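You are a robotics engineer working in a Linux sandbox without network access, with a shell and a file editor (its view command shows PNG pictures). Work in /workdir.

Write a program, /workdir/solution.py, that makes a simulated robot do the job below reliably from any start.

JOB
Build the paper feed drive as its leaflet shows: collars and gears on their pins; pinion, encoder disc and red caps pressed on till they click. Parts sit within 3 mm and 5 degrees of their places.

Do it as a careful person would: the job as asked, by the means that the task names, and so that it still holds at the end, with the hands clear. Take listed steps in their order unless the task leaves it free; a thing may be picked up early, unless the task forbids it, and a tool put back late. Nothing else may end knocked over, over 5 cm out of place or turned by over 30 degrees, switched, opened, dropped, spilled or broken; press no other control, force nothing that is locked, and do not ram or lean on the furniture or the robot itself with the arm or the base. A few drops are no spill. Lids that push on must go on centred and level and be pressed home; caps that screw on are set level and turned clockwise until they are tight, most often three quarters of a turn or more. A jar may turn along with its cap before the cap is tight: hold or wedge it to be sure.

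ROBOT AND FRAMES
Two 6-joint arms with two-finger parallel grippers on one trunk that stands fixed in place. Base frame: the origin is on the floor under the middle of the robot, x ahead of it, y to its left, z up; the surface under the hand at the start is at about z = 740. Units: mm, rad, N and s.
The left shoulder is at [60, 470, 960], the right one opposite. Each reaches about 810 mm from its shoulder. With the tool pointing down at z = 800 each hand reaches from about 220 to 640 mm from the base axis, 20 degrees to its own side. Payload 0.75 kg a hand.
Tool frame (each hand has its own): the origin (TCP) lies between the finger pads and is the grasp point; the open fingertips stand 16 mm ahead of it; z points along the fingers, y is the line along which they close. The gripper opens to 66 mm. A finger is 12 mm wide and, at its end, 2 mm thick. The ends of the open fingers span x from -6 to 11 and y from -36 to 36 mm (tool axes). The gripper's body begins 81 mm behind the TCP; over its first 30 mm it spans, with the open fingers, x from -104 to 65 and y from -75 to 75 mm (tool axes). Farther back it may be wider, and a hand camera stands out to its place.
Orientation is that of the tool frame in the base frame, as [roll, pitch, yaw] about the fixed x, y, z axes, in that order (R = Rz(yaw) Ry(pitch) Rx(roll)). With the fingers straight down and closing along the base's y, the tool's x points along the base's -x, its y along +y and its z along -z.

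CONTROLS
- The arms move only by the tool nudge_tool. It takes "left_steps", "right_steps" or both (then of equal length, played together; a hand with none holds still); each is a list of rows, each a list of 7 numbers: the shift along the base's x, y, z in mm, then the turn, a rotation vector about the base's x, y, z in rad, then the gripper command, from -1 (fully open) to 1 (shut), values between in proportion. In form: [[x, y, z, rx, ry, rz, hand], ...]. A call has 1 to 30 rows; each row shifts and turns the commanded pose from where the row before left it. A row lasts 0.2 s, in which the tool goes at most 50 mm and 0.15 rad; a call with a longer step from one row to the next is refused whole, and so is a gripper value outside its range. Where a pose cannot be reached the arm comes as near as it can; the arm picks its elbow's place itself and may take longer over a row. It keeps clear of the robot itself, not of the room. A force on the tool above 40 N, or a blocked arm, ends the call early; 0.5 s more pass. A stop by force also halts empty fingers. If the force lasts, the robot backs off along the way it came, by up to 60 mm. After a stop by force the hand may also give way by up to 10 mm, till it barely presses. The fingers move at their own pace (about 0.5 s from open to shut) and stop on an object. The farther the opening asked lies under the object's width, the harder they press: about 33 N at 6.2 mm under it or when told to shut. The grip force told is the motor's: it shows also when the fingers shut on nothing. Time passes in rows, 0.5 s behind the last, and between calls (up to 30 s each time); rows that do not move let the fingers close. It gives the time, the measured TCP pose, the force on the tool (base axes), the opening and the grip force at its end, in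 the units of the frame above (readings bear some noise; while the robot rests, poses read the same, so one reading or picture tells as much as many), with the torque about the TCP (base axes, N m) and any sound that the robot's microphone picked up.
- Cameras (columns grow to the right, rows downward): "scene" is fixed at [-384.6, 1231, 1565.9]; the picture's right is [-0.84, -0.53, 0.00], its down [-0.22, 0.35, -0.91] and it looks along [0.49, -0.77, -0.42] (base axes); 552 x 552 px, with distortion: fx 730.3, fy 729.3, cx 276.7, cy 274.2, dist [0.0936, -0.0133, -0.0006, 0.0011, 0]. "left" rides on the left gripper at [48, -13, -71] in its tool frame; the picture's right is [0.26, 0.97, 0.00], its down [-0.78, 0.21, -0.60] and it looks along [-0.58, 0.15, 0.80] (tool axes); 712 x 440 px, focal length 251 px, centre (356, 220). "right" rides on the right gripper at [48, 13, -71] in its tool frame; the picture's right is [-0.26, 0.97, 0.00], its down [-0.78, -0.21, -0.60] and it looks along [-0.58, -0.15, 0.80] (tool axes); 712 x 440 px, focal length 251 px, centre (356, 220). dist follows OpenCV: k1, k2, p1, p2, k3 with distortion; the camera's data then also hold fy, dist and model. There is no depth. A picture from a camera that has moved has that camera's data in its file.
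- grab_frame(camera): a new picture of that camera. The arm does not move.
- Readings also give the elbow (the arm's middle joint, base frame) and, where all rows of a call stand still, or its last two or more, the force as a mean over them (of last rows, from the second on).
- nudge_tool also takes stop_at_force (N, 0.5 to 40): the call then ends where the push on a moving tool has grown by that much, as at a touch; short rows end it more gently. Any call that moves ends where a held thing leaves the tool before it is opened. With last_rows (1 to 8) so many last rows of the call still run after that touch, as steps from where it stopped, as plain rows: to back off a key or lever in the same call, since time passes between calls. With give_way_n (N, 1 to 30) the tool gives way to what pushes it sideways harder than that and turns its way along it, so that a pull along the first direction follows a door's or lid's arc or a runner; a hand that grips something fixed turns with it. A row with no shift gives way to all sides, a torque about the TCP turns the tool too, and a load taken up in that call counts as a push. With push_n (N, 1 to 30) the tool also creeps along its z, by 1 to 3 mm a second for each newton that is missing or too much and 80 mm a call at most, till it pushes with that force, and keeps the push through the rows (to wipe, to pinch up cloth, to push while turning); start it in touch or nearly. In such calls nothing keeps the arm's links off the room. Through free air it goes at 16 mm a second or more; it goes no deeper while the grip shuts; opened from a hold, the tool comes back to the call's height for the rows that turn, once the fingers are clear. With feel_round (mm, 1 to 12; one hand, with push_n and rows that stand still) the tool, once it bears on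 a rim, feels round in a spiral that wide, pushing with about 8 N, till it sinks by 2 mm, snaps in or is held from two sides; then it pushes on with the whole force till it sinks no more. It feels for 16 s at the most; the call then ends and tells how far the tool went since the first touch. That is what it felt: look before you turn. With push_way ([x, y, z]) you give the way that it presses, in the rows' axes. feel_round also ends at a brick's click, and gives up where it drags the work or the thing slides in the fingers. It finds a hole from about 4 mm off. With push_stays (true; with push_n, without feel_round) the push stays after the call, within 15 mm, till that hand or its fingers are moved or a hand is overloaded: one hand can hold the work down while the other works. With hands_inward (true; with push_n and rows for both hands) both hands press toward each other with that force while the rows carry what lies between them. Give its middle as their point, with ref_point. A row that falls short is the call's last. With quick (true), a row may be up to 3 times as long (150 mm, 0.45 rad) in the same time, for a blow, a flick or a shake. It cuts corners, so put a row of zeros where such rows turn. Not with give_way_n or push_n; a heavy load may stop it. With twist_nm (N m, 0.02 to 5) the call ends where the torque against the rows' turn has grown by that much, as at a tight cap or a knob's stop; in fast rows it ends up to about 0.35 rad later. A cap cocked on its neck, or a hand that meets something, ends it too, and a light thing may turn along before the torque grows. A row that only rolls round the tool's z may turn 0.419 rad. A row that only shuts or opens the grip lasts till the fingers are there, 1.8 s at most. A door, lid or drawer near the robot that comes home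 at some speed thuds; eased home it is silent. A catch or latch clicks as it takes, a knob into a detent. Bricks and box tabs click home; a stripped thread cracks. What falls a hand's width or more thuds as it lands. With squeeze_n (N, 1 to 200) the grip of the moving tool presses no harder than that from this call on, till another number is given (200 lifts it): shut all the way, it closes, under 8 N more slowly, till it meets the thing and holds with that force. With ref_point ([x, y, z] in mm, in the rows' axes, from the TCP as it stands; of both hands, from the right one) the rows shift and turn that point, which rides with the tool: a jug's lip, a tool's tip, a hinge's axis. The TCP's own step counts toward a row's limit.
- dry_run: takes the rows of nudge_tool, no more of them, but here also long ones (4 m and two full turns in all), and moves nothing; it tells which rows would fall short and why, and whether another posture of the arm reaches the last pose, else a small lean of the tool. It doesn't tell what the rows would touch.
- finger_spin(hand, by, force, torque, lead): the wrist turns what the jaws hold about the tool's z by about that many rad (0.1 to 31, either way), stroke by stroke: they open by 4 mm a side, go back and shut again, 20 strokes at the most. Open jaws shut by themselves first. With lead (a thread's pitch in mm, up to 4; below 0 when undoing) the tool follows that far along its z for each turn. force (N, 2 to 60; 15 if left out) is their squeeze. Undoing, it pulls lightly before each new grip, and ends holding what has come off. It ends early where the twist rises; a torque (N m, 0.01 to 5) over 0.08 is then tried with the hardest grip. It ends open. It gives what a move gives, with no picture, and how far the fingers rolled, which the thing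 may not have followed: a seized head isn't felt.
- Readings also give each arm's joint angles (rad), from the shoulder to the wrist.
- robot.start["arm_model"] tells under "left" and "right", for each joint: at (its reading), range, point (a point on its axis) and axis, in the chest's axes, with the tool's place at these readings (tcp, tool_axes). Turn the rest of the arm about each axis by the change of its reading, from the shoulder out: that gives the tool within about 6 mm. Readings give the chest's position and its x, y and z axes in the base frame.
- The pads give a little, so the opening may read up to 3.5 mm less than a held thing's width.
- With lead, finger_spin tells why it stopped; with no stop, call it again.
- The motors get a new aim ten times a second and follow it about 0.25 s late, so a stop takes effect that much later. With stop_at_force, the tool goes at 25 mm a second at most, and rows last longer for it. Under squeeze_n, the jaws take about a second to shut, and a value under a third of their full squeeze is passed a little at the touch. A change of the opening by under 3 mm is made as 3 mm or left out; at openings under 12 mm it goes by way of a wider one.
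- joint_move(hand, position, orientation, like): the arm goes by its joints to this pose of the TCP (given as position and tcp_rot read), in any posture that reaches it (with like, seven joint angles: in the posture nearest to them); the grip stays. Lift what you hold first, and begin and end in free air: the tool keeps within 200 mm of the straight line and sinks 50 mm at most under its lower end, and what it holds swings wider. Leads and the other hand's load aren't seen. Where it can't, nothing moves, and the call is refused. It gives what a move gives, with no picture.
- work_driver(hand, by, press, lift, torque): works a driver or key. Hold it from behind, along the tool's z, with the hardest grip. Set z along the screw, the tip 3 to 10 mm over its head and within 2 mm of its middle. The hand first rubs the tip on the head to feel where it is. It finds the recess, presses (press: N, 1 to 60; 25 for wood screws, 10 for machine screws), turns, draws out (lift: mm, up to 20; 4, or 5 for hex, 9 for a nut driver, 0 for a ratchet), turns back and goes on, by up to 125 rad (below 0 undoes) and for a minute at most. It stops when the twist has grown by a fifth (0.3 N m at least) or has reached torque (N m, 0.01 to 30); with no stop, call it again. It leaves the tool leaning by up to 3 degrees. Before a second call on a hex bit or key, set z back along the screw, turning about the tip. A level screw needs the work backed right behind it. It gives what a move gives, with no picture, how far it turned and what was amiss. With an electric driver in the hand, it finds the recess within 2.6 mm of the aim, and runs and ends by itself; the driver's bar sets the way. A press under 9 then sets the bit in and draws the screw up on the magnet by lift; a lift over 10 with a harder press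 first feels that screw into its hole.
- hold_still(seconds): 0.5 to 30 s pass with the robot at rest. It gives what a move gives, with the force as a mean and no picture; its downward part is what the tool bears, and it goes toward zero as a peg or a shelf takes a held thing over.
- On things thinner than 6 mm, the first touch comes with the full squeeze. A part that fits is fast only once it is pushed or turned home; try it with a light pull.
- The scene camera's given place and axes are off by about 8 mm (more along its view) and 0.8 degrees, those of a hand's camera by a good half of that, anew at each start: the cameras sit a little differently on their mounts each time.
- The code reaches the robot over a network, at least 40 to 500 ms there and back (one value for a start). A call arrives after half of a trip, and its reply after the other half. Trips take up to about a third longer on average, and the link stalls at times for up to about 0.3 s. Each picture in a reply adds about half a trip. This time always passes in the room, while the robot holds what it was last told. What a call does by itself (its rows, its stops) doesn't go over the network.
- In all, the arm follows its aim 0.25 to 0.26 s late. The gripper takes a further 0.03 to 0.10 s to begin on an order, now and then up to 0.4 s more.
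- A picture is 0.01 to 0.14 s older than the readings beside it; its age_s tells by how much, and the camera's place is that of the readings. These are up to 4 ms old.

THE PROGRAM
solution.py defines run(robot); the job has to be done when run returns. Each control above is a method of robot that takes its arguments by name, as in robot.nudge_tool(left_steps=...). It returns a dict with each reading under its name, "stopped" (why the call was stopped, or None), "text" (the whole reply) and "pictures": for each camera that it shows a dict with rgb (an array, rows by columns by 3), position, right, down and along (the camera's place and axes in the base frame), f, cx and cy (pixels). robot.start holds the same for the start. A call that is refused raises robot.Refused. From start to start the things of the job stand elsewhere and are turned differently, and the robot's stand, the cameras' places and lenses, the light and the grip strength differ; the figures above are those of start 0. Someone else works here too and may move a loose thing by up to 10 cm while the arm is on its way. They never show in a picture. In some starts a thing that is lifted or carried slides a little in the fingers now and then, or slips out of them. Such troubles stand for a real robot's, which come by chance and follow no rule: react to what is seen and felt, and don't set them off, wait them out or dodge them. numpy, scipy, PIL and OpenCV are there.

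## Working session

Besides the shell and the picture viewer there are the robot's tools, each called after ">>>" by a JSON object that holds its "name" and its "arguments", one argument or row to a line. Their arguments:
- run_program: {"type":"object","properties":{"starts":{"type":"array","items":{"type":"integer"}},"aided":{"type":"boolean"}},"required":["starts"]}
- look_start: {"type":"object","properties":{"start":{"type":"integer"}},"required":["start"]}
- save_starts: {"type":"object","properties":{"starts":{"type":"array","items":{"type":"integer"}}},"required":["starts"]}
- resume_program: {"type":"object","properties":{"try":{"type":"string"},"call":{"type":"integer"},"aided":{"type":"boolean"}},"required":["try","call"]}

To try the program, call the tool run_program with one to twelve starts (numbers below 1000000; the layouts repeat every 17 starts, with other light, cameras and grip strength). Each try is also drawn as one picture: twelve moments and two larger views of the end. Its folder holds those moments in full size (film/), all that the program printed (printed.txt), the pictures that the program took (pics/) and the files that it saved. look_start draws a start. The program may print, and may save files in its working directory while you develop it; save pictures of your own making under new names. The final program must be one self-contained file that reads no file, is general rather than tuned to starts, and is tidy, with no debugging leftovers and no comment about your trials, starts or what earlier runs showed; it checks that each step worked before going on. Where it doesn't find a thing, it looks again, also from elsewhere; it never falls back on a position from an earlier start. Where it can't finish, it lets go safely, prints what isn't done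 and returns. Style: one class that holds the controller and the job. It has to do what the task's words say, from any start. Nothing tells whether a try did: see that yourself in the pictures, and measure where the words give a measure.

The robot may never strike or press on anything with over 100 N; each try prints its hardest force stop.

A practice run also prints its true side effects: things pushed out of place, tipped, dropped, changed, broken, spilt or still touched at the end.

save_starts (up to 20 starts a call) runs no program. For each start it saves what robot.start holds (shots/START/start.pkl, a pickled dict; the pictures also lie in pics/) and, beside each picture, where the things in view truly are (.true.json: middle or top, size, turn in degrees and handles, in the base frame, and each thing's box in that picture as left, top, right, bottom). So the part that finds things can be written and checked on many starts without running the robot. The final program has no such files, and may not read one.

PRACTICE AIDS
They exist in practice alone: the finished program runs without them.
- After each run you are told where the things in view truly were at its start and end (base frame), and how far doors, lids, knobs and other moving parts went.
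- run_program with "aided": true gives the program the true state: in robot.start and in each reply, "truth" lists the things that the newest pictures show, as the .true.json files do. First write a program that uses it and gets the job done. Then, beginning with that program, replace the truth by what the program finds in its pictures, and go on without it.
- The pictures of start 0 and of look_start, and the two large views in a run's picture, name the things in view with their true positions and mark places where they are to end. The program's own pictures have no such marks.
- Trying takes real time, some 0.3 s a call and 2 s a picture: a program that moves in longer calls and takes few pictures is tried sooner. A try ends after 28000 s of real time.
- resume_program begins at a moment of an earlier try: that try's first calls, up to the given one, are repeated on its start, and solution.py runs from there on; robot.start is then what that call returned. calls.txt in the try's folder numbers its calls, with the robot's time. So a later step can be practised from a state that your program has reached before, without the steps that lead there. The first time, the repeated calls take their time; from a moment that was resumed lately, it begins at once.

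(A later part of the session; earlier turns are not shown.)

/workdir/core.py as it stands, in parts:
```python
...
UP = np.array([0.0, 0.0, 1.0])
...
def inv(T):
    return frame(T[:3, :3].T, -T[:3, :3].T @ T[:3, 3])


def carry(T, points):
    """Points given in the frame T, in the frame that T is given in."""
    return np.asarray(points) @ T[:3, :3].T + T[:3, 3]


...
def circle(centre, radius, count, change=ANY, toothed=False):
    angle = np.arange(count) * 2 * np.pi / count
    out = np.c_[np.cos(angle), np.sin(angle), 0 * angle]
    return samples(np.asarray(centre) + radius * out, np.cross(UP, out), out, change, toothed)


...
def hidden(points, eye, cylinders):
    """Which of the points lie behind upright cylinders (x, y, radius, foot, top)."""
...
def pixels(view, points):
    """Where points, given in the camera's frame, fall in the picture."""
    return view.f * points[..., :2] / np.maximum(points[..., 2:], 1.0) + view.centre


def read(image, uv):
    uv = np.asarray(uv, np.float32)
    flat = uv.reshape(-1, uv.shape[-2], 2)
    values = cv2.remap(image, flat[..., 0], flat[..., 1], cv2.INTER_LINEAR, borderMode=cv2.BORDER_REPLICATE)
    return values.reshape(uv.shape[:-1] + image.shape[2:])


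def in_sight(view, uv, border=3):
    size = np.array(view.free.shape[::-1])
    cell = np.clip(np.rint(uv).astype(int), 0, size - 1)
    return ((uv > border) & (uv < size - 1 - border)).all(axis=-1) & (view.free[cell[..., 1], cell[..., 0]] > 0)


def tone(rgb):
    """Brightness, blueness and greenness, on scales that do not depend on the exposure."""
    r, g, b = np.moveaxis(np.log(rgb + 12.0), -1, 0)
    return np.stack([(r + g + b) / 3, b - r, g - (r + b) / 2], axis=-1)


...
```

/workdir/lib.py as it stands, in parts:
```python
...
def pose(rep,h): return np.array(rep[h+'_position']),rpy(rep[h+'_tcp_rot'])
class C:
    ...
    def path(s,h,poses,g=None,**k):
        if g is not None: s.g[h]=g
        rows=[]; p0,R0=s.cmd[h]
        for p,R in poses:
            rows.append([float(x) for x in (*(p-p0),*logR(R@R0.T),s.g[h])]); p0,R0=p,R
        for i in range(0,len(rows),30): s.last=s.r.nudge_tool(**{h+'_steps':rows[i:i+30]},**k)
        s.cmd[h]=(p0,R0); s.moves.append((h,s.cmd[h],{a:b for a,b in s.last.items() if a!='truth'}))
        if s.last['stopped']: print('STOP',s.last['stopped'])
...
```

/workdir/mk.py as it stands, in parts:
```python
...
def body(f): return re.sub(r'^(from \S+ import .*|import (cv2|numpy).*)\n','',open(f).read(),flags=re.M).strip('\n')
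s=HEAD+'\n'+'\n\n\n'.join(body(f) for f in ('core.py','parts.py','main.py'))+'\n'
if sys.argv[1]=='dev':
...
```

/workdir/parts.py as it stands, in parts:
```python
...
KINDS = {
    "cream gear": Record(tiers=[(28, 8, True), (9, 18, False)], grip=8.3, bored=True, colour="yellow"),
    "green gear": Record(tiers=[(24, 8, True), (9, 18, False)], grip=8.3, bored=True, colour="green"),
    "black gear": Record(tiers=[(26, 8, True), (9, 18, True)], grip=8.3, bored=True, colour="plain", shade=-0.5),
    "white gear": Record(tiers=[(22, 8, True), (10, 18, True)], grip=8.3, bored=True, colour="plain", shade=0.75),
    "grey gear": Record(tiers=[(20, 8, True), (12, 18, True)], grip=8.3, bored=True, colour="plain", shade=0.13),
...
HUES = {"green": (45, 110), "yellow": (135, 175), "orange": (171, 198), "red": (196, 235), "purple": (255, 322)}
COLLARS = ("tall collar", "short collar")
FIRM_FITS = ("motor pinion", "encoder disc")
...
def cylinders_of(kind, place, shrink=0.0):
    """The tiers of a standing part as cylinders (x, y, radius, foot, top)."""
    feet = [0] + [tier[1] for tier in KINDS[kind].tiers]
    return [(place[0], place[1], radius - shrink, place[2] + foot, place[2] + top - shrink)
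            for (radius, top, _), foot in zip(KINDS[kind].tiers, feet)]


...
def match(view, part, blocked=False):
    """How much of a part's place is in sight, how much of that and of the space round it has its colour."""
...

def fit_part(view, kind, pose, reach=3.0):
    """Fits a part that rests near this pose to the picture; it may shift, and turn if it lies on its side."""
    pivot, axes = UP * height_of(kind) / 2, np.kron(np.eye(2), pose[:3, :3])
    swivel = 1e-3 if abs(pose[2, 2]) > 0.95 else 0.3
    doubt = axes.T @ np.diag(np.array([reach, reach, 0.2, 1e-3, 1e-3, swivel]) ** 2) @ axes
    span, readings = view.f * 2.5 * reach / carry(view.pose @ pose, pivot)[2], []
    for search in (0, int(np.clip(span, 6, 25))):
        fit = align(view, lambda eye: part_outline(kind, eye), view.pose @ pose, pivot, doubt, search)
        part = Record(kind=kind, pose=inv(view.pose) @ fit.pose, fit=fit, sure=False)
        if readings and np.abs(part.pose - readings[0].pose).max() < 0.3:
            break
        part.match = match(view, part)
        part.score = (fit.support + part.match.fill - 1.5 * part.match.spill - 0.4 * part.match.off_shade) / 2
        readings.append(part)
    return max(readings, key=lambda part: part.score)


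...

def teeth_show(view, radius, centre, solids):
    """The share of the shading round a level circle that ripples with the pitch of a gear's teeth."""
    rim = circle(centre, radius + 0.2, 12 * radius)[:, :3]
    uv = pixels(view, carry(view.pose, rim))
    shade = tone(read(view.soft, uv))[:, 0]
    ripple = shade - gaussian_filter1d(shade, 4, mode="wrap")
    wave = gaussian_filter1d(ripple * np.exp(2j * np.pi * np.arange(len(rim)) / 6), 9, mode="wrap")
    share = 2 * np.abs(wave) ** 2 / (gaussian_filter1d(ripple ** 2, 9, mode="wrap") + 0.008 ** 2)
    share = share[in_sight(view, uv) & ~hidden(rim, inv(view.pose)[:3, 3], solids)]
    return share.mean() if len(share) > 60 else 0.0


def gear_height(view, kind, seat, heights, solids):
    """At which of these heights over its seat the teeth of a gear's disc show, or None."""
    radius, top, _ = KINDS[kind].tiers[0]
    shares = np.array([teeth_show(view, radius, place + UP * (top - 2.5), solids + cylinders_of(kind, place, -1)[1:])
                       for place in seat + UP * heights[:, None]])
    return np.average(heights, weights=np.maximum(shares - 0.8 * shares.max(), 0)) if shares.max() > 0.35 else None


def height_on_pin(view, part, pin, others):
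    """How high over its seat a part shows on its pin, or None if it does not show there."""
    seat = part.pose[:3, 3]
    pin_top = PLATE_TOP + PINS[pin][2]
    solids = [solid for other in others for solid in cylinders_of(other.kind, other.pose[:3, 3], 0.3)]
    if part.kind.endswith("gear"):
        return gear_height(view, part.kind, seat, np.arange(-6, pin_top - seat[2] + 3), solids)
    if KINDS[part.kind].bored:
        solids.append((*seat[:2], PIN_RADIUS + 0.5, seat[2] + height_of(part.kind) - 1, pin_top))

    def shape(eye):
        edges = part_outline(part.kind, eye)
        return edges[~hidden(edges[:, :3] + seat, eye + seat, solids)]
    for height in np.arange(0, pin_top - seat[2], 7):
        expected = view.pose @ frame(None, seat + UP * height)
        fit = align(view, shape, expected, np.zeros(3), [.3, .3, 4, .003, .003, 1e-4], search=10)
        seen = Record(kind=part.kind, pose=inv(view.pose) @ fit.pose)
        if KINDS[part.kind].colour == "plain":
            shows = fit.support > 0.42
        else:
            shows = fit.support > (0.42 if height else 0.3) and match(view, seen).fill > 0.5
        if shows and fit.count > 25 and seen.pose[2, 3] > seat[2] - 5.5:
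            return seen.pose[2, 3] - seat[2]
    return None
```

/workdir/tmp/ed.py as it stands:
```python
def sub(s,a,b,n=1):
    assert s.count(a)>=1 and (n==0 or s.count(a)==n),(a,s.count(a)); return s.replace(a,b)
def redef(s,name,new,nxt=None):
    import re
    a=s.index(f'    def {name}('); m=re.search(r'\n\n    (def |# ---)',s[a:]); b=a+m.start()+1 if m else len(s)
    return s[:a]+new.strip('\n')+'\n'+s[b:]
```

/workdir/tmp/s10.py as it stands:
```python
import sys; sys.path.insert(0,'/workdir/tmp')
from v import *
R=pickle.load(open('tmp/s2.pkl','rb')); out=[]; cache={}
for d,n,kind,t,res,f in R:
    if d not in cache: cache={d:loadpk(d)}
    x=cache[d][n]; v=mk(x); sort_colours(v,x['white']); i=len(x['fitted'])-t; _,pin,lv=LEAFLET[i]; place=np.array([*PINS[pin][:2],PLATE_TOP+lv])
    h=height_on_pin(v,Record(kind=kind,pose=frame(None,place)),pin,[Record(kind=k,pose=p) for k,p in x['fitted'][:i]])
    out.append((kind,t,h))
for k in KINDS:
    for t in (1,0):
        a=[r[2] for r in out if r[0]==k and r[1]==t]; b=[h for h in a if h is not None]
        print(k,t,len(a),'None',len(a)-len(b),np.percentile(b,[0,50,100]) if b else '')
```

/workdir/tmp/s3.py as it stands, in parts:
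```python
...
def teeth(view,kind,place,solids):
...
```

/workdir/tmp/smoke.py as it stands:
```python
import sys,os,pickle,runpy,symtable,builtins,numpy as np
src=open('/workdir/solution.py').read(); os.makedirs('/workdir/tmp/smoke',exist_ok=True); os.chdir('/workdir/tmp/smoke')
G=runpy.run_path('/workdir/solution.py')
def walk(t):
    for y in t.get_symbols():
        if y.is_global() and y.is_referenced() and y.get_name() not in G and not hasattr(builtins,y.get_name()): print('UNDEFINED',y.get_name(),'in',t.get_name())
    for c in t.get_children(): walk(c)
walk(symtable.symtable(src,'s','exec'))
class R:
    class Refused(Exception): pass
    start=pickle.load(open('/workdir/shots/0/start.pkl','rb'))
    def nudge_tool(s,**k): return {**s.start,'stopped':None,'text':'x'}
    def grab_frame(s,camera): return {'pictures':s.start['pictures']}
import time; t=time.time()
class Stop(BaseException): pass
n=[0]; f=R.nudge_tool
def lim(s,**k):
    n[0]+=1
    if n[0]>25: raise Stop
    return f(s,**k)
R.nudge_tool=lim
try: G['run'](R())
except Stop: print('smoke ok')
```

```bash
cd /workdir && python3 - <<'E'
import sys; sys.path.insert(0,'tmp')
from ed import *
s=open('parts.py').read()
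a=s.index('def teeth_show'); b=s.index('def gear_height')
s=s[:a]+s[b:]
s=sub(s,'def fit_part(view, kind, pose, reach=3.0):','''def teeth_show(view, kind, place, solids=()):
    """The share of the shading round a standing gear's disc that ripples with the pitch of its teeth."""
    radius, top, _ = KINDS[kind].tiers[0]
    rim = circle(place + UP * (top - 2.5), radius + 0.2, 12 * radius)[:, :3]
    uv = pixels(view, carry(view.pose, rim))
    shade = tone(read(view.soft, uv))[:, 0]
    ripple = shade - gaussian_filter1d(shade, 4, mode="wrap")
    wave = gaussian_filter1d(ripple * np.exp(2j * np.pi * np.arange(len(rim)) / 6), 9, mode="wrap")
    share = 2 * np.abs(wave) ** 2 / (gaussian_filter1d(ripple ** 2, 9, mode="wrap") + 0.008 ** 2)
    covered = hidden(rim, inv(view.pose)[:3, 3], [*solids, *cylinders_of(kind, place, -1)[1:]])
    share = share[in_sight(view, uv) & ~covered]
    return share.mean() if len(share) > 60 else 0.0


def fit_part(view, kind, pose, reach=3.0):''')
s=sub(s,'''        part = Record(kind=kind, pose=inv(view.pose) @ fit.pose, fit=fit, sure=False)''','''        part = Record(kind=kind, pose=inv(view.pose) @ fit.pose, sure=False)''')
s=sub(s,'''        part.score = (fit.support + part.match.fill''','''        support = max(fit.support, teeth_show(view, kind, part.pose[:3, 3])) if kind in GEARS else fit.support
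        part.score = (support + part.match.fill''')
s=sub(s,'''    radius, top, _ = KINDS[kind].tiers[0]
    shares = np.array([teeth_show(view, radius, place + UP * (top - 2.5), solids + cylinders_of(kind, place, -1)[1:])
                       for place in seat + UP * heights[:, None]])
''','''    shares = np.array([teeth_show(view, kind, seat + UP * height, solids) for height in heights])
''')
s=sub(s,'if part.kind.endswith("gear"):','if part.kind in GEARS:')
s=sub(s,'COLLARS = (','GEARS = tuple(kind for kind in KINDS if kind.endswith("gear"))\nCOLLARS = (')
open('parts.py','w').write(s)
E
grep -n "\.fit\b" parts.py main.py; python3 tmp/s10.py | grep gear; python3 mk.py dev && python3 tmp/smoke.py; python3 -c "print([(s,s%17) for s in (2008,2009,2010,2014,2021,2020,2017,2015,2013,2011,2006,2019)])"
```

```text
cream gear 1 19 None 0 [-0.84 -0.06  1.18]
cream gear 0 19 None 19 
green gear 1 19 None 0 [-0.67 -0.2   0.91]
green gear 0 19 None 19 
black gear 1 19 None 0 [-1.33 -0.28  0.4 ]
black gear 0 20 None 20 
white gear 1 23 None 0 [-0.73  0.33  1.5 ]
white gear 0 23 None 23 
grey gear 1 20 None 0 [-1.04  0.06  0.83]
grey gear 0 20 None 20 
orange gear 1 23 None 0 [-2.72 -1.16 -0.25]
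orange gear 0 37 None 37 
UNDEFINED lean in top
UNDEFINED pitch in top
t=0 the plate was not found
smoke ok
[(2008, 2), (2009, 3), (2010, 4), (2014, 8), (2021, 15), (2020, 14), (2017, 11), (2015, 9), (2013, 7), (2011, 5), (2006, 0), (2019, 13)]
```

>>> {"name": "run_program", "arguments": {
  "starts": [2008,2009,2010,2014,2021,2020,2017,2015,2013,2011,2006,2019]
}}

```text
start 2008: the program ran to its end; ended at 1056 s after 542 calls; force stops 0; side effects: none; picture: runs/030_start2008/film.png
truly, at the start (base frame, mm): white gear middle [555.0, -173.0, 755.0], turned -167.0 degrees; black gear middle [461.0, -186.0, 755.0], turned 49.0 degrees; short collar middle [493.0, 86.0, 750.0], turned -31.0 degrees; cream gear middle [591.0, 209.0, 755.0], turned 134.0 degrees; tall collar middle [492.0, 231.0, 755.0], turned 52.0 degrees; orange gear middle [468.0, -265.0, 755.0], turned 66.0 degrees; grey gear middle [542.0, 291.0, 755.0], turned 127.0 degrees; short collar middle [454.0, 49.0, 750.0], turned -63.0 degrees; green gear middle [607.0, -238.0, 755.0], turned -90.0 degrees; tall collar middle [438.0, 140.0, 755.0], turned 85.0 degrees; motor pinion middle [420.0, 14.0, 755.0], turned -164.0 degrees; encoder disc middle [430.0, 254.0, 753.0], turned 141.0 degrees; retaining cap middle [430.0, -28.0, 752.0], turned 22.0 degrees; retaining cap middle [497.0, 135.0, 752.0], turned -113.0 degrees; retaining cap middle [423.0, 98.0, 752.0], turned 154.0 degrees; retaining cap middle [487.0, 41.0, 752.0], turned 81.0 degrees
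truly, at the end (base frame, mm): white gear middle [562.0, 48.0, 765.0], turned -149.0 degrees; black gear middle [579.0, 79.0, 774.0], turned 95.0 degrees; cream gear middle [567.0, 115.0, 783.0], turned 125.0 degrees; tall collar middle [565.0, -63.0, 765.0], turned 10.0 degrees; orange gear middle [563.0, -4.0, 765.0], turned 111.0 degrees; grey gear middle [577.0, -28.0, 774.0], turned 74.0 degrees; green gear middle [564.0, -63.0, 783.0], turned -66.0 degrees; tall collar middle [567.0, 115.0, 765.0], turned 76.0 degrees; motor pinion middle [574.0, 20.0, 765.0], turned 141.0 degrees; encoder disc middle [574.0, 20.0, 781.0], turned 93.0 degrees; retaining cap middle [561.0, 48.0, 781.0], turned 20.0 degrees; retaining cap middle [577.0, -28.0, 790.0], turned -136.0 degrees; retaining cap middle [567.0, 114.0, 799.0], turned 140.0 degrees; retaining cap middle [563.0, -4.0, 781.0], turned 62.0 degrees; retaining cap middle [565.0, -63.0, 799.0], turned 11.0 degrees; retaining cap middle [579.0, 79.0, 790.0], turned -47.0 degrees
t=172 the orange gear is no longer where it was
END 1056.1 18

start 2009: the program ran to its end; ended at 966 s after 516 calls; force stops 0; side effects: none; picture: runs/030_start2009/film.png
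truly, at the start (base frame, mm): white gear middle [607.0, -105.0, 755.0], turned -90.0 degrees; black gear middle [520.0, -110.0, 755.0], turned -90.0 degrees; short collar middle [504.0, 361.0, 750.0], turned 16.0 degrees; cream gear middle [600.0, 260.0, 755.0], turned -90.0 degrees; tall collar middle [440.0, 315.0, 755.0], turned -161.0 degrees; orange gear middle [435.0, -123.0, 755.0], turned 33.0 degrees; grey gear middle [467.0, 241.0, 755.0], turned 79.0 degrees; short collar middle [499.0, 295.0, 750.0], turned 44.0 degrees; green gear middle [591.0, -185.0, 755.0], turned -63.0 degrees; tall collar middle [428.0, 357.0, 755.0], turned 12.0 degrees; motor pinion middle [641.0, 322.0, 755.0], turned 9.0 degrees; encoder disc middle [435.0, 130.0, 753.0], turned 3.0 degrees; retaining cap middle [530.0, 312.0, 752.0], turned 65.0 degrees; retaining cap middle [421.0, 279.0, 752.0], turned -179.0 degrees; retaining cap middle [429.0, 44.0, 752.0], turned 41.0 degrees; retaining cap middle [478.0, -227.0, 752.0], turned -156.0 degrees
truly, at the end (base frame, mm): white gear middle [561.0, 98.0, 765.0], turned -61.0 degrees; black gear middle [580.0, 129.0, 774.0], turned -49.0 degrees; cream gear middle [567.0, 165.0, 783.0], turned -100.0 degrees; tall collar middle [565.0, -12.0, 765.0], turned 148.0 degrees; orange gear middle [563.0, 47.0, 765.0], turned 65.0 degrees; grey gear middle [577.0, 22.0, 774.0], turned 31.0 degrees; green gear middle [565.0, -12.0, 783.0], turned -27.0 degrees; tall collar middle [567.0, 164.0, 765.0], turned -25.0 degrees; encoder disc middle [574.0, 70.0, 781.0], turned -24.0 degrees; retaining cap middle [561.0, 98.0, 781.0], turned 29.0 degrees; retaining cap middle [580.0, 130.0, 790.0], turned 167.0 degrees; retaining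 cap middle [563.0, 47.0, 781.0], turned 31.0 degrees; retaining cap middle [565.0, -12.0, 799.0], turned -41.0 degrees; retaining cap middle [567.0, 165.0, 799.0], turned 67.0 degrees; retaining cap middle [577.0, 22.0, 790.0], turned -57.0 degrees; blue job board middle [532.0, 70.0, 747.0], turned -90.0 degrees
t=207 the white gear is no longer where it was
END 966.0 18

start 2010: the program ran to its end; ended at 1255 s after 543 calls; force stops 0; side effects: none; picture: runs/030_start2010/film.png
truly, at the start (base frame, mm): white gear middle [481.0, -139.0, 755.0], turned -176.0 degrees; black gear middle [520.0, -210.0, 755.0], turned -90.0 degrees; short collar middle [506.0, 196.0, 750.0], turned 33.0 degrees; cream gear middle [600.0, 160.0, 755.0], turned -90.0 degrees; tall collar middle [551.0, 250.0, 755.0], turned 180.0 degrees; orange gear middle [515.0, -284.0, 755.0], turned 64.0 degrees; grey gear middle [601.0, 249.0, 755.0], turned 178.0 degrees; short collar middle [426.0, 66.0, 750.0], turned 73.0 degrees; green gear middle [607.0, -288.0, 755.0], turned -90.0 degrees; tall collar middle [581.0, 209.0, 755.0], turned 174.0 degrees; motor pinion middle [469.0, 41.0, 755.0], turned 93.0 degrees; encoder disc middle [460.0, 107.0, 753.0], turned 170.0 degrees; retaining cap middle [543.0, 190.0, 752.0], turned -98.0 degrees; retaining cap middle [421.0, -209.0, 752.0], turned -171.0 degrees; retaining cap middle [445.0, 236.0, 752.0], turned -171.0 degrees; retaining cap middle [444.0, -54.0, 752.0], turned 88.0 degrees
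truly, at the end (base frame, mm): white gear middle [561.0, -3.0, 765.0], turned -147.0 degrees; black gear middle [579.0, 28.0, 774.0], turned -92.0 degrees; cream gear middle [567.0, 63.0, 783.0], turned -114.0 degrees; orange gear middle [563.0, -55.0, 765.0], turned 112.0 degrees; grey gear middle [577.0, -79.0, 774.0], turned -168.0 degrees; green gear middle [565.0, -113.0, 783.0], turned -70.0 degrees; tall collar middle [564.0, -114.0, 765.0], turned 138.0 degrees; motor pinion middle [574.0, -31.0, 765.0], turned 136.0 degrees; encoder disc middle [574.0, -31.0, 781.0], turned -177.0 degrees; retaining cap middle [580.0, 28.0, 790.0], turned -125.0 degrees; retaining cap middle [577.0, -79.0, 790.0], turned -152.0 degrees; retaining cap middle [567.0, 63.0, 799.0], turned 154.0 degrees; retaining cap middle [563.0, -55.0, 781.0], turned 94.0 degrees; retaining cap middle [561.0, -3.0, 781.0], turned -83.0 degrees; retaining cap middle [565.0, -113.0, 799.0], turned -28.0 degrees
END 1255.3 18

start 2014: the program ran to its end; ended at 872 s after 483 calls; force stops 0; side effects: none; picture: runs/030_start2014/film.png
truly, at the start (base frame, mm): white gear middle [557.0, -155.0, 755.0], turned -90.0 degrees; black gear middle [479.0, -205.0, 755.0], turned -62.0 degrees; short collar middle [508.0, 311.0, 750.0], turned -62.0 degrees; cream gear middle [550.0, 210.0, 755.0], turned -90.0 degrees; tall collar middle [431.0, 64.0, 755.0], turned 54.0 degrees; orange gear middle [427.0, 15.0, 755.0], turned 127.0 degrees; grey gear middle [562.0, 285.0, 755.0], turned -90.0 degrees; short collar middle [372.0, 150.0, 750.0], turned -44.0 degrees; green gear middle [557.0, -238.0, 755.0], turned -90.0 degrees; tall collar middle [454.0,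 265.0, 755.0], turned -96.0 degrees; motor pinion middle [385.0, 99.0, 755.0], turned 25.0 degrees; encoder disc middle [433.0, 163.0, 753.0], turned -100.0 degrees; retaining cap middle [379.0, 292.0, 752.0], turned -35.0 degrees; retaining cap middle [621.0, 257.0, 746.0], turned -7.0 degrees; retaining cap middle [391.0, -244.0, 752.0], turned -3.0 degrees; retaining cap middle [372.0, 234.0, 752.0], turned -56.0 degrees
truly, at the end (base frame, mm): white gear middle [512.0, 49.0, 765.0], turned -53.0 degrees; black gear middle [529.0, 80.0, 774.0], turned 2.0 degrees; cream gear middle [517.0, 115.0, 783.0], turned -107.0 degrees; tall collar middle [514.0, -62.0, 765.0], turned 42.0 degrees; orange gear middle [513.0, -3.0, 765.0], turned 136.0 degrees; grey gear middle [527.0, -28.0, 774.0], turned -147.0 degrees; green gear middle [515.0, -63.0, 783.0], turned -62.0 degrees; tall collar middle [516.0, 115.0, 765.0], turned -128.0 degrees; encoder disc middle [524.0, 21.0, 781.0], turned -141.0 degrees; retaining cap middle [513.0, -3.0, 781.0], turned -105.0 degrees; retaining cap middle [530.0, 80.0, 790.0], turned -25.0 degrees; retaining cap middle [517.0, 115.0, 799.0], turned 33.0 degrees; retaining cap middle [511.0, 48.0, 781.0], turned -97.0 degrees; retaining cap middle [527.0, -28.0, 790.0], turned 67.0 degrees; retaining cap middle [515.0, -62.0, 799.0], turned -109.0 degrees; waste ink beaker middle [670.0, -415.0, 778.0], turned -90.0 degrees
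t=136 the orange gear is no longer where it was
END 871.5 18

start 2021: the program ran to its end; ended at 846 s after 455 calls; force stops 0; side effects: none; picture: runs/030_start2021/film.png
truly, at the start (base frame, mm): white gear middle [442.0, -147.0, 755.0], turned 171.0 degrees; black gear middle [313.0, -223.0, 755.0], turned 76.0 degrees; short collar middle [384.0, 253.0, 750.0], turned 157.0 degrees; cream gear middle [450.0, 210.0, 755.0], turned -90.0 degrees; tall collar middle [348.0, 318.0, 755.0], turned 136.0 degrees; orange gear middle [377.0, -245.0, 755.0], turned -90.0 degrees; grey gear middle [462.0, 285.0, 755.0], turned -90.0 degrees; short collar middle [278.0, 84.0, 750.0], turned 114.0 degrees; green gear middle [471.0, -261.0, 755.0], turned -81.0 degrees; tall collar middle [338.0, 28.0, 755.0], turned 95.0 degrees; motor pinion middle [285.0, 115.0, 755.0], turned 5.0 degrees; encoder disc middle [294.0, 276.0, 753.0], turned 60.0 degrees; retaining cap middle [417.0, 305.0, 752.0], turned 79.0 degrees; retaining cap middle [353.0, 187.0, 752.0], turned 38.0 degrees; retaining cap middle [297.0, -61.0, 752.0], turned -47.0 degrees; retaining cap middle [277.0, -4.0, 752.0], turned -51.0 degrees
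truly, at the end (base frame, mm): white gear middle [412.0, 48.0, 765.0], turned -166.0 degrees; black gear middle [430.0, 80.0, 774.0], turned -168.0 degrees; cream gear middle [417.0, 115.0, 783.0], turned -108.0 degrees; tall collar middle [415.0, -62.0, 765.0], turned 25.0 degrees; orange gear middle [413.0, -3.0, 765.0], turned -43.0 degrees; grey gear middle [428.0, -28.0, 774.0], turned -149.0 degrees; green gear middle [415.0, -63.0, 783.0], turned -44.0 degrees; tall collar middle [417.0, 115.0, 765.0], turned 124.0 degrees; encoder disc middle [424.0, 21.0, 781.0], turned -65.0 degrees; retaining cap middle [413.0, -3.0, 781.0], turned 12.0 degrees; retaining cap middle [412.0, 48.0, 781.0], turned -27.0 degrees; retaining cap middle [430.0, 80.0, 790.0], turned 19.0 degrees; retaining cap middle [417.0, 115.0, 799.0], turned 97.0 degrees; retaining cap middle [427.0, -28.0, 790.0], turned 176.0 degrees; retaining cap middle [415.0, -62.0, 799.0], turned 79.0 degrees; waste ink beaker middle [570.0, -415.0, 778.0], turned -90.0 degrees
END 846.3 18

start 2020: the program ran to its end; ended at 1115 s after 553 calls; force stops 0; side effects: none; picture: runs/030_start2020/film.png
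truly, at the start (base frame, mm): white gear middle [609.0, -200.0, 755.0], turned 91.0 degrees; black gear middle [603.0, -113.0, 755.0], turned 76.0 degrees; short collar middle [476.0, 255.0, 750.0], turned 149.0 degrees; cream gear middle [525.0, 310.0, 755.0], turned 96.0 degrees; tall collar middle [551.0, 256.0, 755.0], turned -108.0 degrees; orange gear middle [538.0, -157.0, 755.0], turned -170.0 degrees; grey gear middle [612.0, 335.0, 755.0], turned -90.0 degrees; short collar middle [478.0, 104.0, 750.0], turned 49.0 degrees; green gear middle [442.0, -172.0, 755.0], turned -48.0 degrees; tall collar middle [429.0, 132.0, 755.0], turned 174.0 degrees; motor pinion middle [646.0, 397.0, 747.0], turned -40.0 degrees; encoder disc middle [431.0, 255.0, 753.0], turned -40.0 degrees; retaining cap middle [475.0, 209.0, 752.0], turned 19.0 degrees; retaining cap middle [430.0, 15.0, 752.0], turned -9.0 degrees; retaining cap middle [444.0, 336.0, 752.0], turned 78.0 degrees; retaining cap middle [434.0, -33.0, 752.0], turned -37.0 degrees
truly, at the end (base frame, mm): white gear middle [562.0, 98.0, 765.0], turned 127.0 degrees; black gear middle [580.0, 130.0, 774.0], turned 114.0 degrees; cream gear middle [567.0, 165.0, 783.0], turned 69.0 degrees; tall collar middle [565.0, -12.0, 765.0], turned -158.0 degrees; orange gear middle [563.0, 46.0, 765.0], turned -145.0 degrees; grey gear middle [578.0, 23.0, 774.0], turned -139.0 degrees; green gear middle [565.0, -12.0, 783.0], turned -14.0 degrees; tall collar middle [567.0, 165.0, 765.0], turned 171.0 degrees; encoder disc middle [574.0, 71.0, 781.0], turned -87.0 degrees; retaining cap middle [565.0, -12.0, 799.0], turned -28.0 degrees; retaining cap middle [563.0, 47.0, 781.0], turned -14.0 degrees;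 retaining cap middle [567.0, 165.0, 799.0], turned 35.0 degrees; retaining cap middle [561.0, 98.0, 781.0], turned -25.0 degrees; retaining cap middle [577.0, 22.0, 790.0], turned -126.0 degrees; retaining cap middle [580.0, 130.0, 790.0], turned -164.0 degrees; waste ink beaker middle [720.0, -365.0, 778.0], turned -90.0 degrees
END 1114.4 18

start 2017: the program ran to its end; ended at 1127 s after 568 calls; force stops 0; side effects: none; picture: runs/030_start2017/film.png
truly, at the start (base frame, mm): white gear middle [435.0, -151.0, 755.0], turned -136.0 degrees; black gear middle [528.0, -233.0, 755.0], turned -171.0 degrees; short collar middle [504.0, 154.0, 750.0], turned -15.0 degrees; cream gear middle [600.0, 160.0, 755.0], turned -90.0 degrees; tall collar middle [468.0, 344.0, 749.0], turned -142.0 degrees; orange gear middle [619.0, -316.0, 755.0], turned -131.0 degrees; grey gear middle [612.0, 235.0, 755.0], turned -90.0 degrees; short collar middle [435.0, 221.0, 750.0], turned -177.0 degrees; green gear middle [436.0, -300.0, 755.0], turned -172.0 degrees; tall collar middle [571.0, 231.0, 755.0], turned -10.0 degrees; motor pinion middle [478.0, 199.0, 755.0], turned 177.0 degrees; encoder disc middle [530.0, 198.0, 753.0], turned 23.0 degrees; retaining cap middle [498.0, -120.0, 752.0], turned 90.0 degrees; retaining cap middle [493.0, -15.0, 752.0], turned -179.0 degrees; retaining cap middle [602.0, -263.0, 752.0], turned -92.0 degrees; retaining cap middle [420.0, -39.0, 752.0], turned -100.0 degrees
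truly, at the end (base frame, mm): white gear middle [562.0, -3.0, 765.0], turned -111.0 degrees; black gear middle [580.0, 29.0, 774.0], turned -177.0 degrees; cream gear middle [567.0, 63.0, 783.0], turned -113.0 degrees; tall collar middle [565.0, -113.0, 765.0], turned 140.0 degrees; orange gear middle [563.0, -54.0, 765.0], turned -99.0 degrees; grey gear middle [577.0, -79.0, 774.0], turned -69.0 degrees; green gear middle [565.0, -114.0, 783.0], turned -138.0 degrees; tall collar middle [567.0, 64.0, 765.0], turned -46.0 degrees; motor pinion middle [574.0, -30.0, 765.0], turned -172.0 degrees; encoder disc middle [574.0, -30.0, 781.0], turned 1.0 degrees; retaining cap middle [565.0, -113.0, 799.0], turned 89.0 degrees; retaining cap middle [563.0, -54.0, 781.0], turned -177.0 degrees; retaining cap middle [577.0, -79.0, 790.0], turned -60.0 degrees; retaining cap middle [567.0, 64.0, 799.0], turned -131.0 degrees; retaining cap middle [561.0, -3.0, 781.0], turned -117.0 degrees; retaining cap middle [580.0, 29.0, 790.0], turned -6.0 degrees
END 1126.6 18

start 2015: the program ran to its end; ended at 965 s after 513 calls; force stops 0; side effects: none; picture: runs/030_start2015/film.png
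truly, at the start (base frame, mm): white gear middle [607.0, -105.0, 755.0], turned -90.0 degrees; black gear middle [520.0, -110.0, 755.0], turned -90.0 degrees; short collar middle [442.0, 387.0, 744.0], turned -144.0 degrees; cream gear middle [600.0, 260.0, 755.0], turned -90.0 degrees; tall collar middle [469.0, 240.0, 755.0], turned 118.0 degrees; orange gear middle [512.0, -188.0, 755.0], turned 141.0 degrees; grey gear middle [549.0, 342.0, 755.0], turned 33.0 degrees; short collar middle [668.0, 343.0, 744.0], turned -154.0 degrees; green gear middle [607.0, -188.0, 755.0], turned -90.0 degrees; tall collar middle [430.0, 286.0, 755.0], turned 37.0 degrees; motor pinion middle [454.0, 73.0, 755.0], turned 156.0 degrees; encoder disc middle [466.0, 191.0, 753.0], turned -4.0 degrees; retaining cap middle [498.0, 304.0, 752.0], turned -139.0 degrees; retaining cap middle [459.0, -29.0, 752.0], turned 31.0 degrees; retaining cap middle [467.0, -70.0, 752.0], turned 7.0 degrees; retaining cap middle [488.0, -24.0, 752.0], turned 92.0 degrees
truly, at the end (base frame, mm): white gear middle [562.0, 98.0, 765.0], turned -61.0 degrees; black gear middle [579.0, 129.0, 774.0], turned -55.0 degrees; cream gear middle [566.0, 165.0, 783.0], turned -105.0 degrees; tall collar middle [565.0, -13.0, 765.0], turned 74.0 degrees; orange gear middle [563.0, 46.0, 765.0], turned 170.0 degrees; grey gear middle [577.0, 22.0, 774.0], turned -24.0 degrees; green gear middle [565.0, -13.0, 783.0], turned -60.0 degrees; tall collar middle [567.0, 165.0, 765.0], turned 10.0 degrees; encoder disc middle [574.0, 70.0, 781.0], turned -37.0 degrees; retaining cap middle [580.0, 129.0, 790.0], turned 176.0 degrees; retaining cap middle [563.0, 46.0, 781.0], turned 32.0 degrees; retaining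 cap middle [577.0, 22.0, 790.0], turned 5.0 degrees; retaining cap middle [561.0, 98.0, 781.0], turned 93.0 degrees; retaining cap middle [567.0, 164.0, 799.0], turned -97.0 degrees; retaining cap middle [565.0, -13.0, 799.0], turned -41.0 degrees; waste ink beaker middle [720.0, -365.0, 778.0], turned -90.0 degrees
END 965.3 18

start 2013: the program ran to its end; ended at 798 s after 461 calls; force stops 0; side effects: none; picture: runs/030_start2013/film.png
truly, at the start (base frame, mm): white gear middle [441.0, -112.0, 755.0], turned 115.0 degrees; black gear middle [370.0, -110.0, 755.0], turned -90.0 degrees; short collar middle [334.0, 260.0, 750.0], turned -43.0 degrees; cream gear middle [450.0, 260.0, 755.0], turned -90.0 degrees; tall collar middle [480.0, 393.0, 749.0], turned 121.0 degrees; orange gear middle [325.0, -199.0, 755.0], turned -163.0 degrees; grey gear middle [462.0, 335.0, 755.0], turned -90.0 degrees; short collar middle [342.0, 154.0, 750.0], turned 27.0 degrees; green gear middle [433.0, -207.0, 755.0], turned -50.0 degrees; tall collar middle [358.0, 393.0, 749.0], turned -32.0 degrees; motor pinion middle [285.0, 274.0, 755.0], turned -12.0 degrees; encoder disc middle [305.0, 210.0, 753.0], turned -93.0 degrees; retaining cap middle [279.0, 364.0, 752.0], turned 155.0 degrees; retaining cap middle [275.0, 51.0, 752.0], turned -126.0 degrees; retaining cap middle [370.0, -170.0, 752.0], turned -9.0 degrees; retaining cap middle [273.0, -167.0, 752.0], turned -28.0 degrees
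truly, at the end (base frame, mm): white gear middle [411.0, 98.0, 765.0], turned 145.0 degrees; black gear middle [430.0, 129.0, 774.0], turned -48.0 degrees; cream gear middle [417.0, 164.0, 783.0], turned -109.0 degrees; orange gear middle [413.0, 46.0, 765.0], turned -86.0 degrees; grey gear middle [428.0, 22.0, 774.0], turned -152.0 degrees; green gear middle [415.0, -13.0, 783.0], turned -10.0 degrees; tall collar middle [415.0, -13.0, 765.0], turned -146.0 degrees; motor pinion middle [424.0, 70.0, 765.0], turned -126.0 degrees; encoder disc middle [424.0, 70.0, 781.0], turned 177.0 degrees; retaining cap middle [411.0, 98.0, 781.0], turned 56.0 degrees; retaining cap middle [430.0, 129.0, 790.0], turned 25.0 degrees; retaining cap middle [427.0, 22.0, 790.0], turned 68.0 degrees; retaining cap middle [415.0, -12.0, 799.0], turned -170.0 degrees; retaining cap middle [413.0, 46.0, 781.0], turned 100.0 degrees; retaining cap middle [417.0, 165.0, 799.0], turned -68.0 degrees; waste ink beaker middle [570.0, -365.0, 778.0], turned -90.0 degrees
END 798.1 18

start 2011: the program ran to its end; ended at 863 s after 482 calls; force stops 0; side effects: none; picture: runs/030_start2011/film.png
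truly, at the start (base frame, mm): white gear middle [489.0, -219.0, 755.0], turned 125.0 degrees; black gear middle [420.0, -210.0, 755.0], turned -90.0 degrees; short collar middle [501.0, 294.0, 744.0], turned 14.0 degrees; cream gear middle [500.0, 160.0, 755.0], turned -90.0 degrees; tall collar middle [460.0, 228.0, 755.0], turned -102.0 degrees; orange gear middle [475.0, -289.0, 755.0], turned 50.0 degrees; grey gear middle [512.0, 235.0, 755.0], turned -90.0 degrees; short collar middle [329.0, 187.0, 750.0], turned 118.0 degrees; green gear middle [339.0, -259.0, 755.0], turned 86.0 degrees; tall collar middle [324.0, -35.0, 755.0], turned -1.0 degrees; motor pinion middle [377.0, 258.0, 755.0], turned 35.0 degrees; encoder disc middle [361.0, 117.0, 753.0], turned -113.0 degrees; retaining cap middle [439.0, 287.0, 746.0], turned -25.0 degrees; retaining cap middle [328.0, 51.0, 752.0], turned 86.0 degrees; retaining cap middle [346.0, 220.0, 752.0], turned -121.0 degrees; retaining cap middle [382.0, 185.0, 752.0], turned -29.0 degrees
truly, at the end (base frame, mm): white gear middle [462.0, -2.0, 765.0], turned 151.0 degrees; black gear middle [480.0, 30.0, 774.0], turned -39.0 degrees; cream gear middle [467.0, 65.0, 783.0], turned -107.0 degrees; orange gear middle [463.0, -53.0, 765.0], turned 95.0 degrees; grey gear middle [478.0, -78.0, 774.0], turned -146.0 degrees; green gear middle [465.0, -112.0, 783.0], turned 158.0 degrees; tall collar middle [467.0, 65.0, 765.0], turned 128.0 degrees; motor pinion middle [474.0, -30.0, 765.0], turned -36.0 degrees; encoder disc middle [474.0, -30.0, 781.0], turned 167.0 degrees; retaining cap middle [467.0, 65.0, 799.0], turned 46.0 degrees; retaining cap middle [465.0, -112.0, 799.0], turned 53.0 degrees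; retaining cap middle [461.0, -2.0, 781.0], turned 155.0 degrees; retaining cap middle [463.0, -53.0, 781.0], turned -90.0 degrees; retaining cap middle [480.0, 30.0, 790.0], turned 136.0 degrees; retaining cap middle [477.0, -78.0, 790.0], turned -121.0 degrees; waste ink beaker middle [620.0, -465.0, 778.0], turned -90.0 degrees
END 862.8 18

start 2006: the program ran to its end; ended at 1089 s after 560 calls; force stops 1, the hardest at 40 N; side effects: output tray was changed; picture: runs/030_start2006/film.png
truly, at the start (base frame, mm): white gear middle [391.0, -246.0, 755.0], turned 90.0 degrees; black gear middle [466.0, -196.0, 755.0], turned 8.0 degrees; short collar middle [476.0, 147.0, 750.0], turned 32.0 degrees; cream gear middle [550.0, 160.0, 755.0], turned -90.0 degrees; tall collar middle [565.0, 290.0, 749.0], turned -122.0 degrees; orange gear middle [401.0, -157.0, 755.0], turned -95.0 degrees; grey gear middle [562.0, 235.0, 755.0], turned -90.0 degrees; short collar middle [407.0, 251.0, 750.0], turned -25.0 degrees; green gear middle [534.0, -292.0, 755.0], turned -18.0 degrees; tall collar middle [441.0, 178.0, 755.0], turned -19.0 degrees; motor pinion middle [511.0, 240.0, 755.0], turned 9.0 degrees; encoder disc middle [432.0, 100.0, 753.0], turned -83.0 degrees; retaining cap middle [542.0, -221.0, 752.0], turned 164.0 degrees; retaining cap middle [423.0, 216.0, 752.0], turned -16.0 degrees; retaining cap middle [467.0, 227.0, 752.0], turned -155.0 degrees; retaining cap middle [406.0, 164.0, 752.0], turned 38.0 degrees
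truly, at the end (base frame, mm): white gear middle [512.0, -3.0, 765.0], turned 138.0 degrees; black gear middle [530.0, 29.0, 774.0], turned 51.0 degrees; cream gear middle [517.0, 64.0, 783.0], turned -99.0 degrees; tall collar middle [517.0, 64.0, 765.0], turned -148.0 degrees; orange gear middle [513.0, -55.0, 765.0], turned -72.0 degrees; grey gear middle [528.0, -79.0, 774.0], turned -176.0 degrees; green gear middle [515.0, -114.0, 783.0], turned 15.0 degrees; tall collar middle [515.0, -114.0, 765.0], turned -66.0 degrees; motor pinion middle [524.0, -31.0, 765.0], turned -76.0 degrees; encoder disc middle [524.0, -31.0, 781.0], turned -110.0 degrees; retaining cap middle [527.0, -79.0, 790.0], turned -168.0 degrees; retaining cap middle [515.0, -113.0, 799.0], turned -53.0 degrees; retaining cap middle [530.0, 28.0, 790.0], turned 159.0 degrees; retaining cap middle [517.0, 64.0, 799.0], turned 17.0 degrees; retaining cap middle [511.0, -3.0, 781.0], turned 169.0 degrees; retaining cap middle [513.0, -55.0, 781.0], turned 158.0 degrees
t=435 the tall collar is no longer where it was
t=455 the left arm was stopped on its way
END 1088.7 18

start 2019: the program ran to its end; ended at 1033 s after 462 calls; force stops 0; side effects: none; picture: runs/030_start2019/film.png
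truly, at the start (base frame, mm): white gear middle [313.0, -77.0, 755.0], turned -92.0 degrees; black gear middle [370.0, -160.0, 755.0], turned -90.0 degrees; short collar middle [411.0, 308.0, 750.0], turned 158.0 degrees; cream gear middle [450.0, 210.0, 755.0], turned -90.0 degrees; tall collar middle [517.0, 257.0, 749.0], turned 47.0 degrees; orange gear middle [289.0, -176.0, 755.0], turned -62.0 degrees; grey gear middle [462.0, 285.0, 755.0], turned -90.0 degrees; short collar middle [289.0, 303.0, 750.0], turned -133.0 degrees; green gear middle [457.0, -238.0, 755.0], turned -90.0 degrees; tall collar middle [346.0, 64.0, 755.0], turned -137.0 degrees; motor pinion middle [372.0, 190.0, 755.0], turned -90.0 degrees; encoder disc middle [300.0, 220.0, 753.0], turned 96.0 degrees; retaining cap middle [291.0, 175.0, 752.0], turned 29.0 degrees; retaining cap middle [327.0, 150.0, 752.0], turned 162.0 degrees; retaining cap middle [279.0, 337.0, 746.0], turned -109.0 degrees; retaining cap middle [336.0, -253.0, 752.0], turned 50.0 degrees
truly, at the end (base frame, mm): white gear middle [412.0, 49.0, 765.0], turned -4.0 degrees; black gear middle [430.0, 80.0, 774.0], turned -12.0 degrees; cream gear middle [417.0, 115.0, 783.0], turned -116.0 degrees; tall collar middle [417.0, 115.0, 765.0], turned 41.0 degrees; orange gear middle [413.0, -4.0, 765.0], turned 35.0 degrees; grey gear middle [428.0, -28.0, 774.0], turned -147.0 degrees; green gear middle [415.0, -62.0, 783.0], turned -57.0 degrees; tall collar middle [415.0, -63.0, 765.0], turned 132.0 degrees; encoder disc middle [424.0, 21.0, 781.0], turned -24.0 degrees; retaining cap middle [415.0, -62.0, 799.0], turned -105.0 degrees; retaining cap middle [430.0, 80.0, 790.0], turned 86.0 degrees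; retaining cap middle [417.0, 115.0, 799.0], turned 127.0 degrees; retaining cap middle [427.0, -28.0, 790.0], turned 138.0 degrees; retaining cap middle [413.0, -3.0, 781.0], turned 30.0 degrees; retaining cap middle [411.0, 48.0, 781.0], turned -133.0 degrees; waste ink beaker middle [570.0, -415.0, 778.0], turned -90.0 degrees
END 1032.8 18
```

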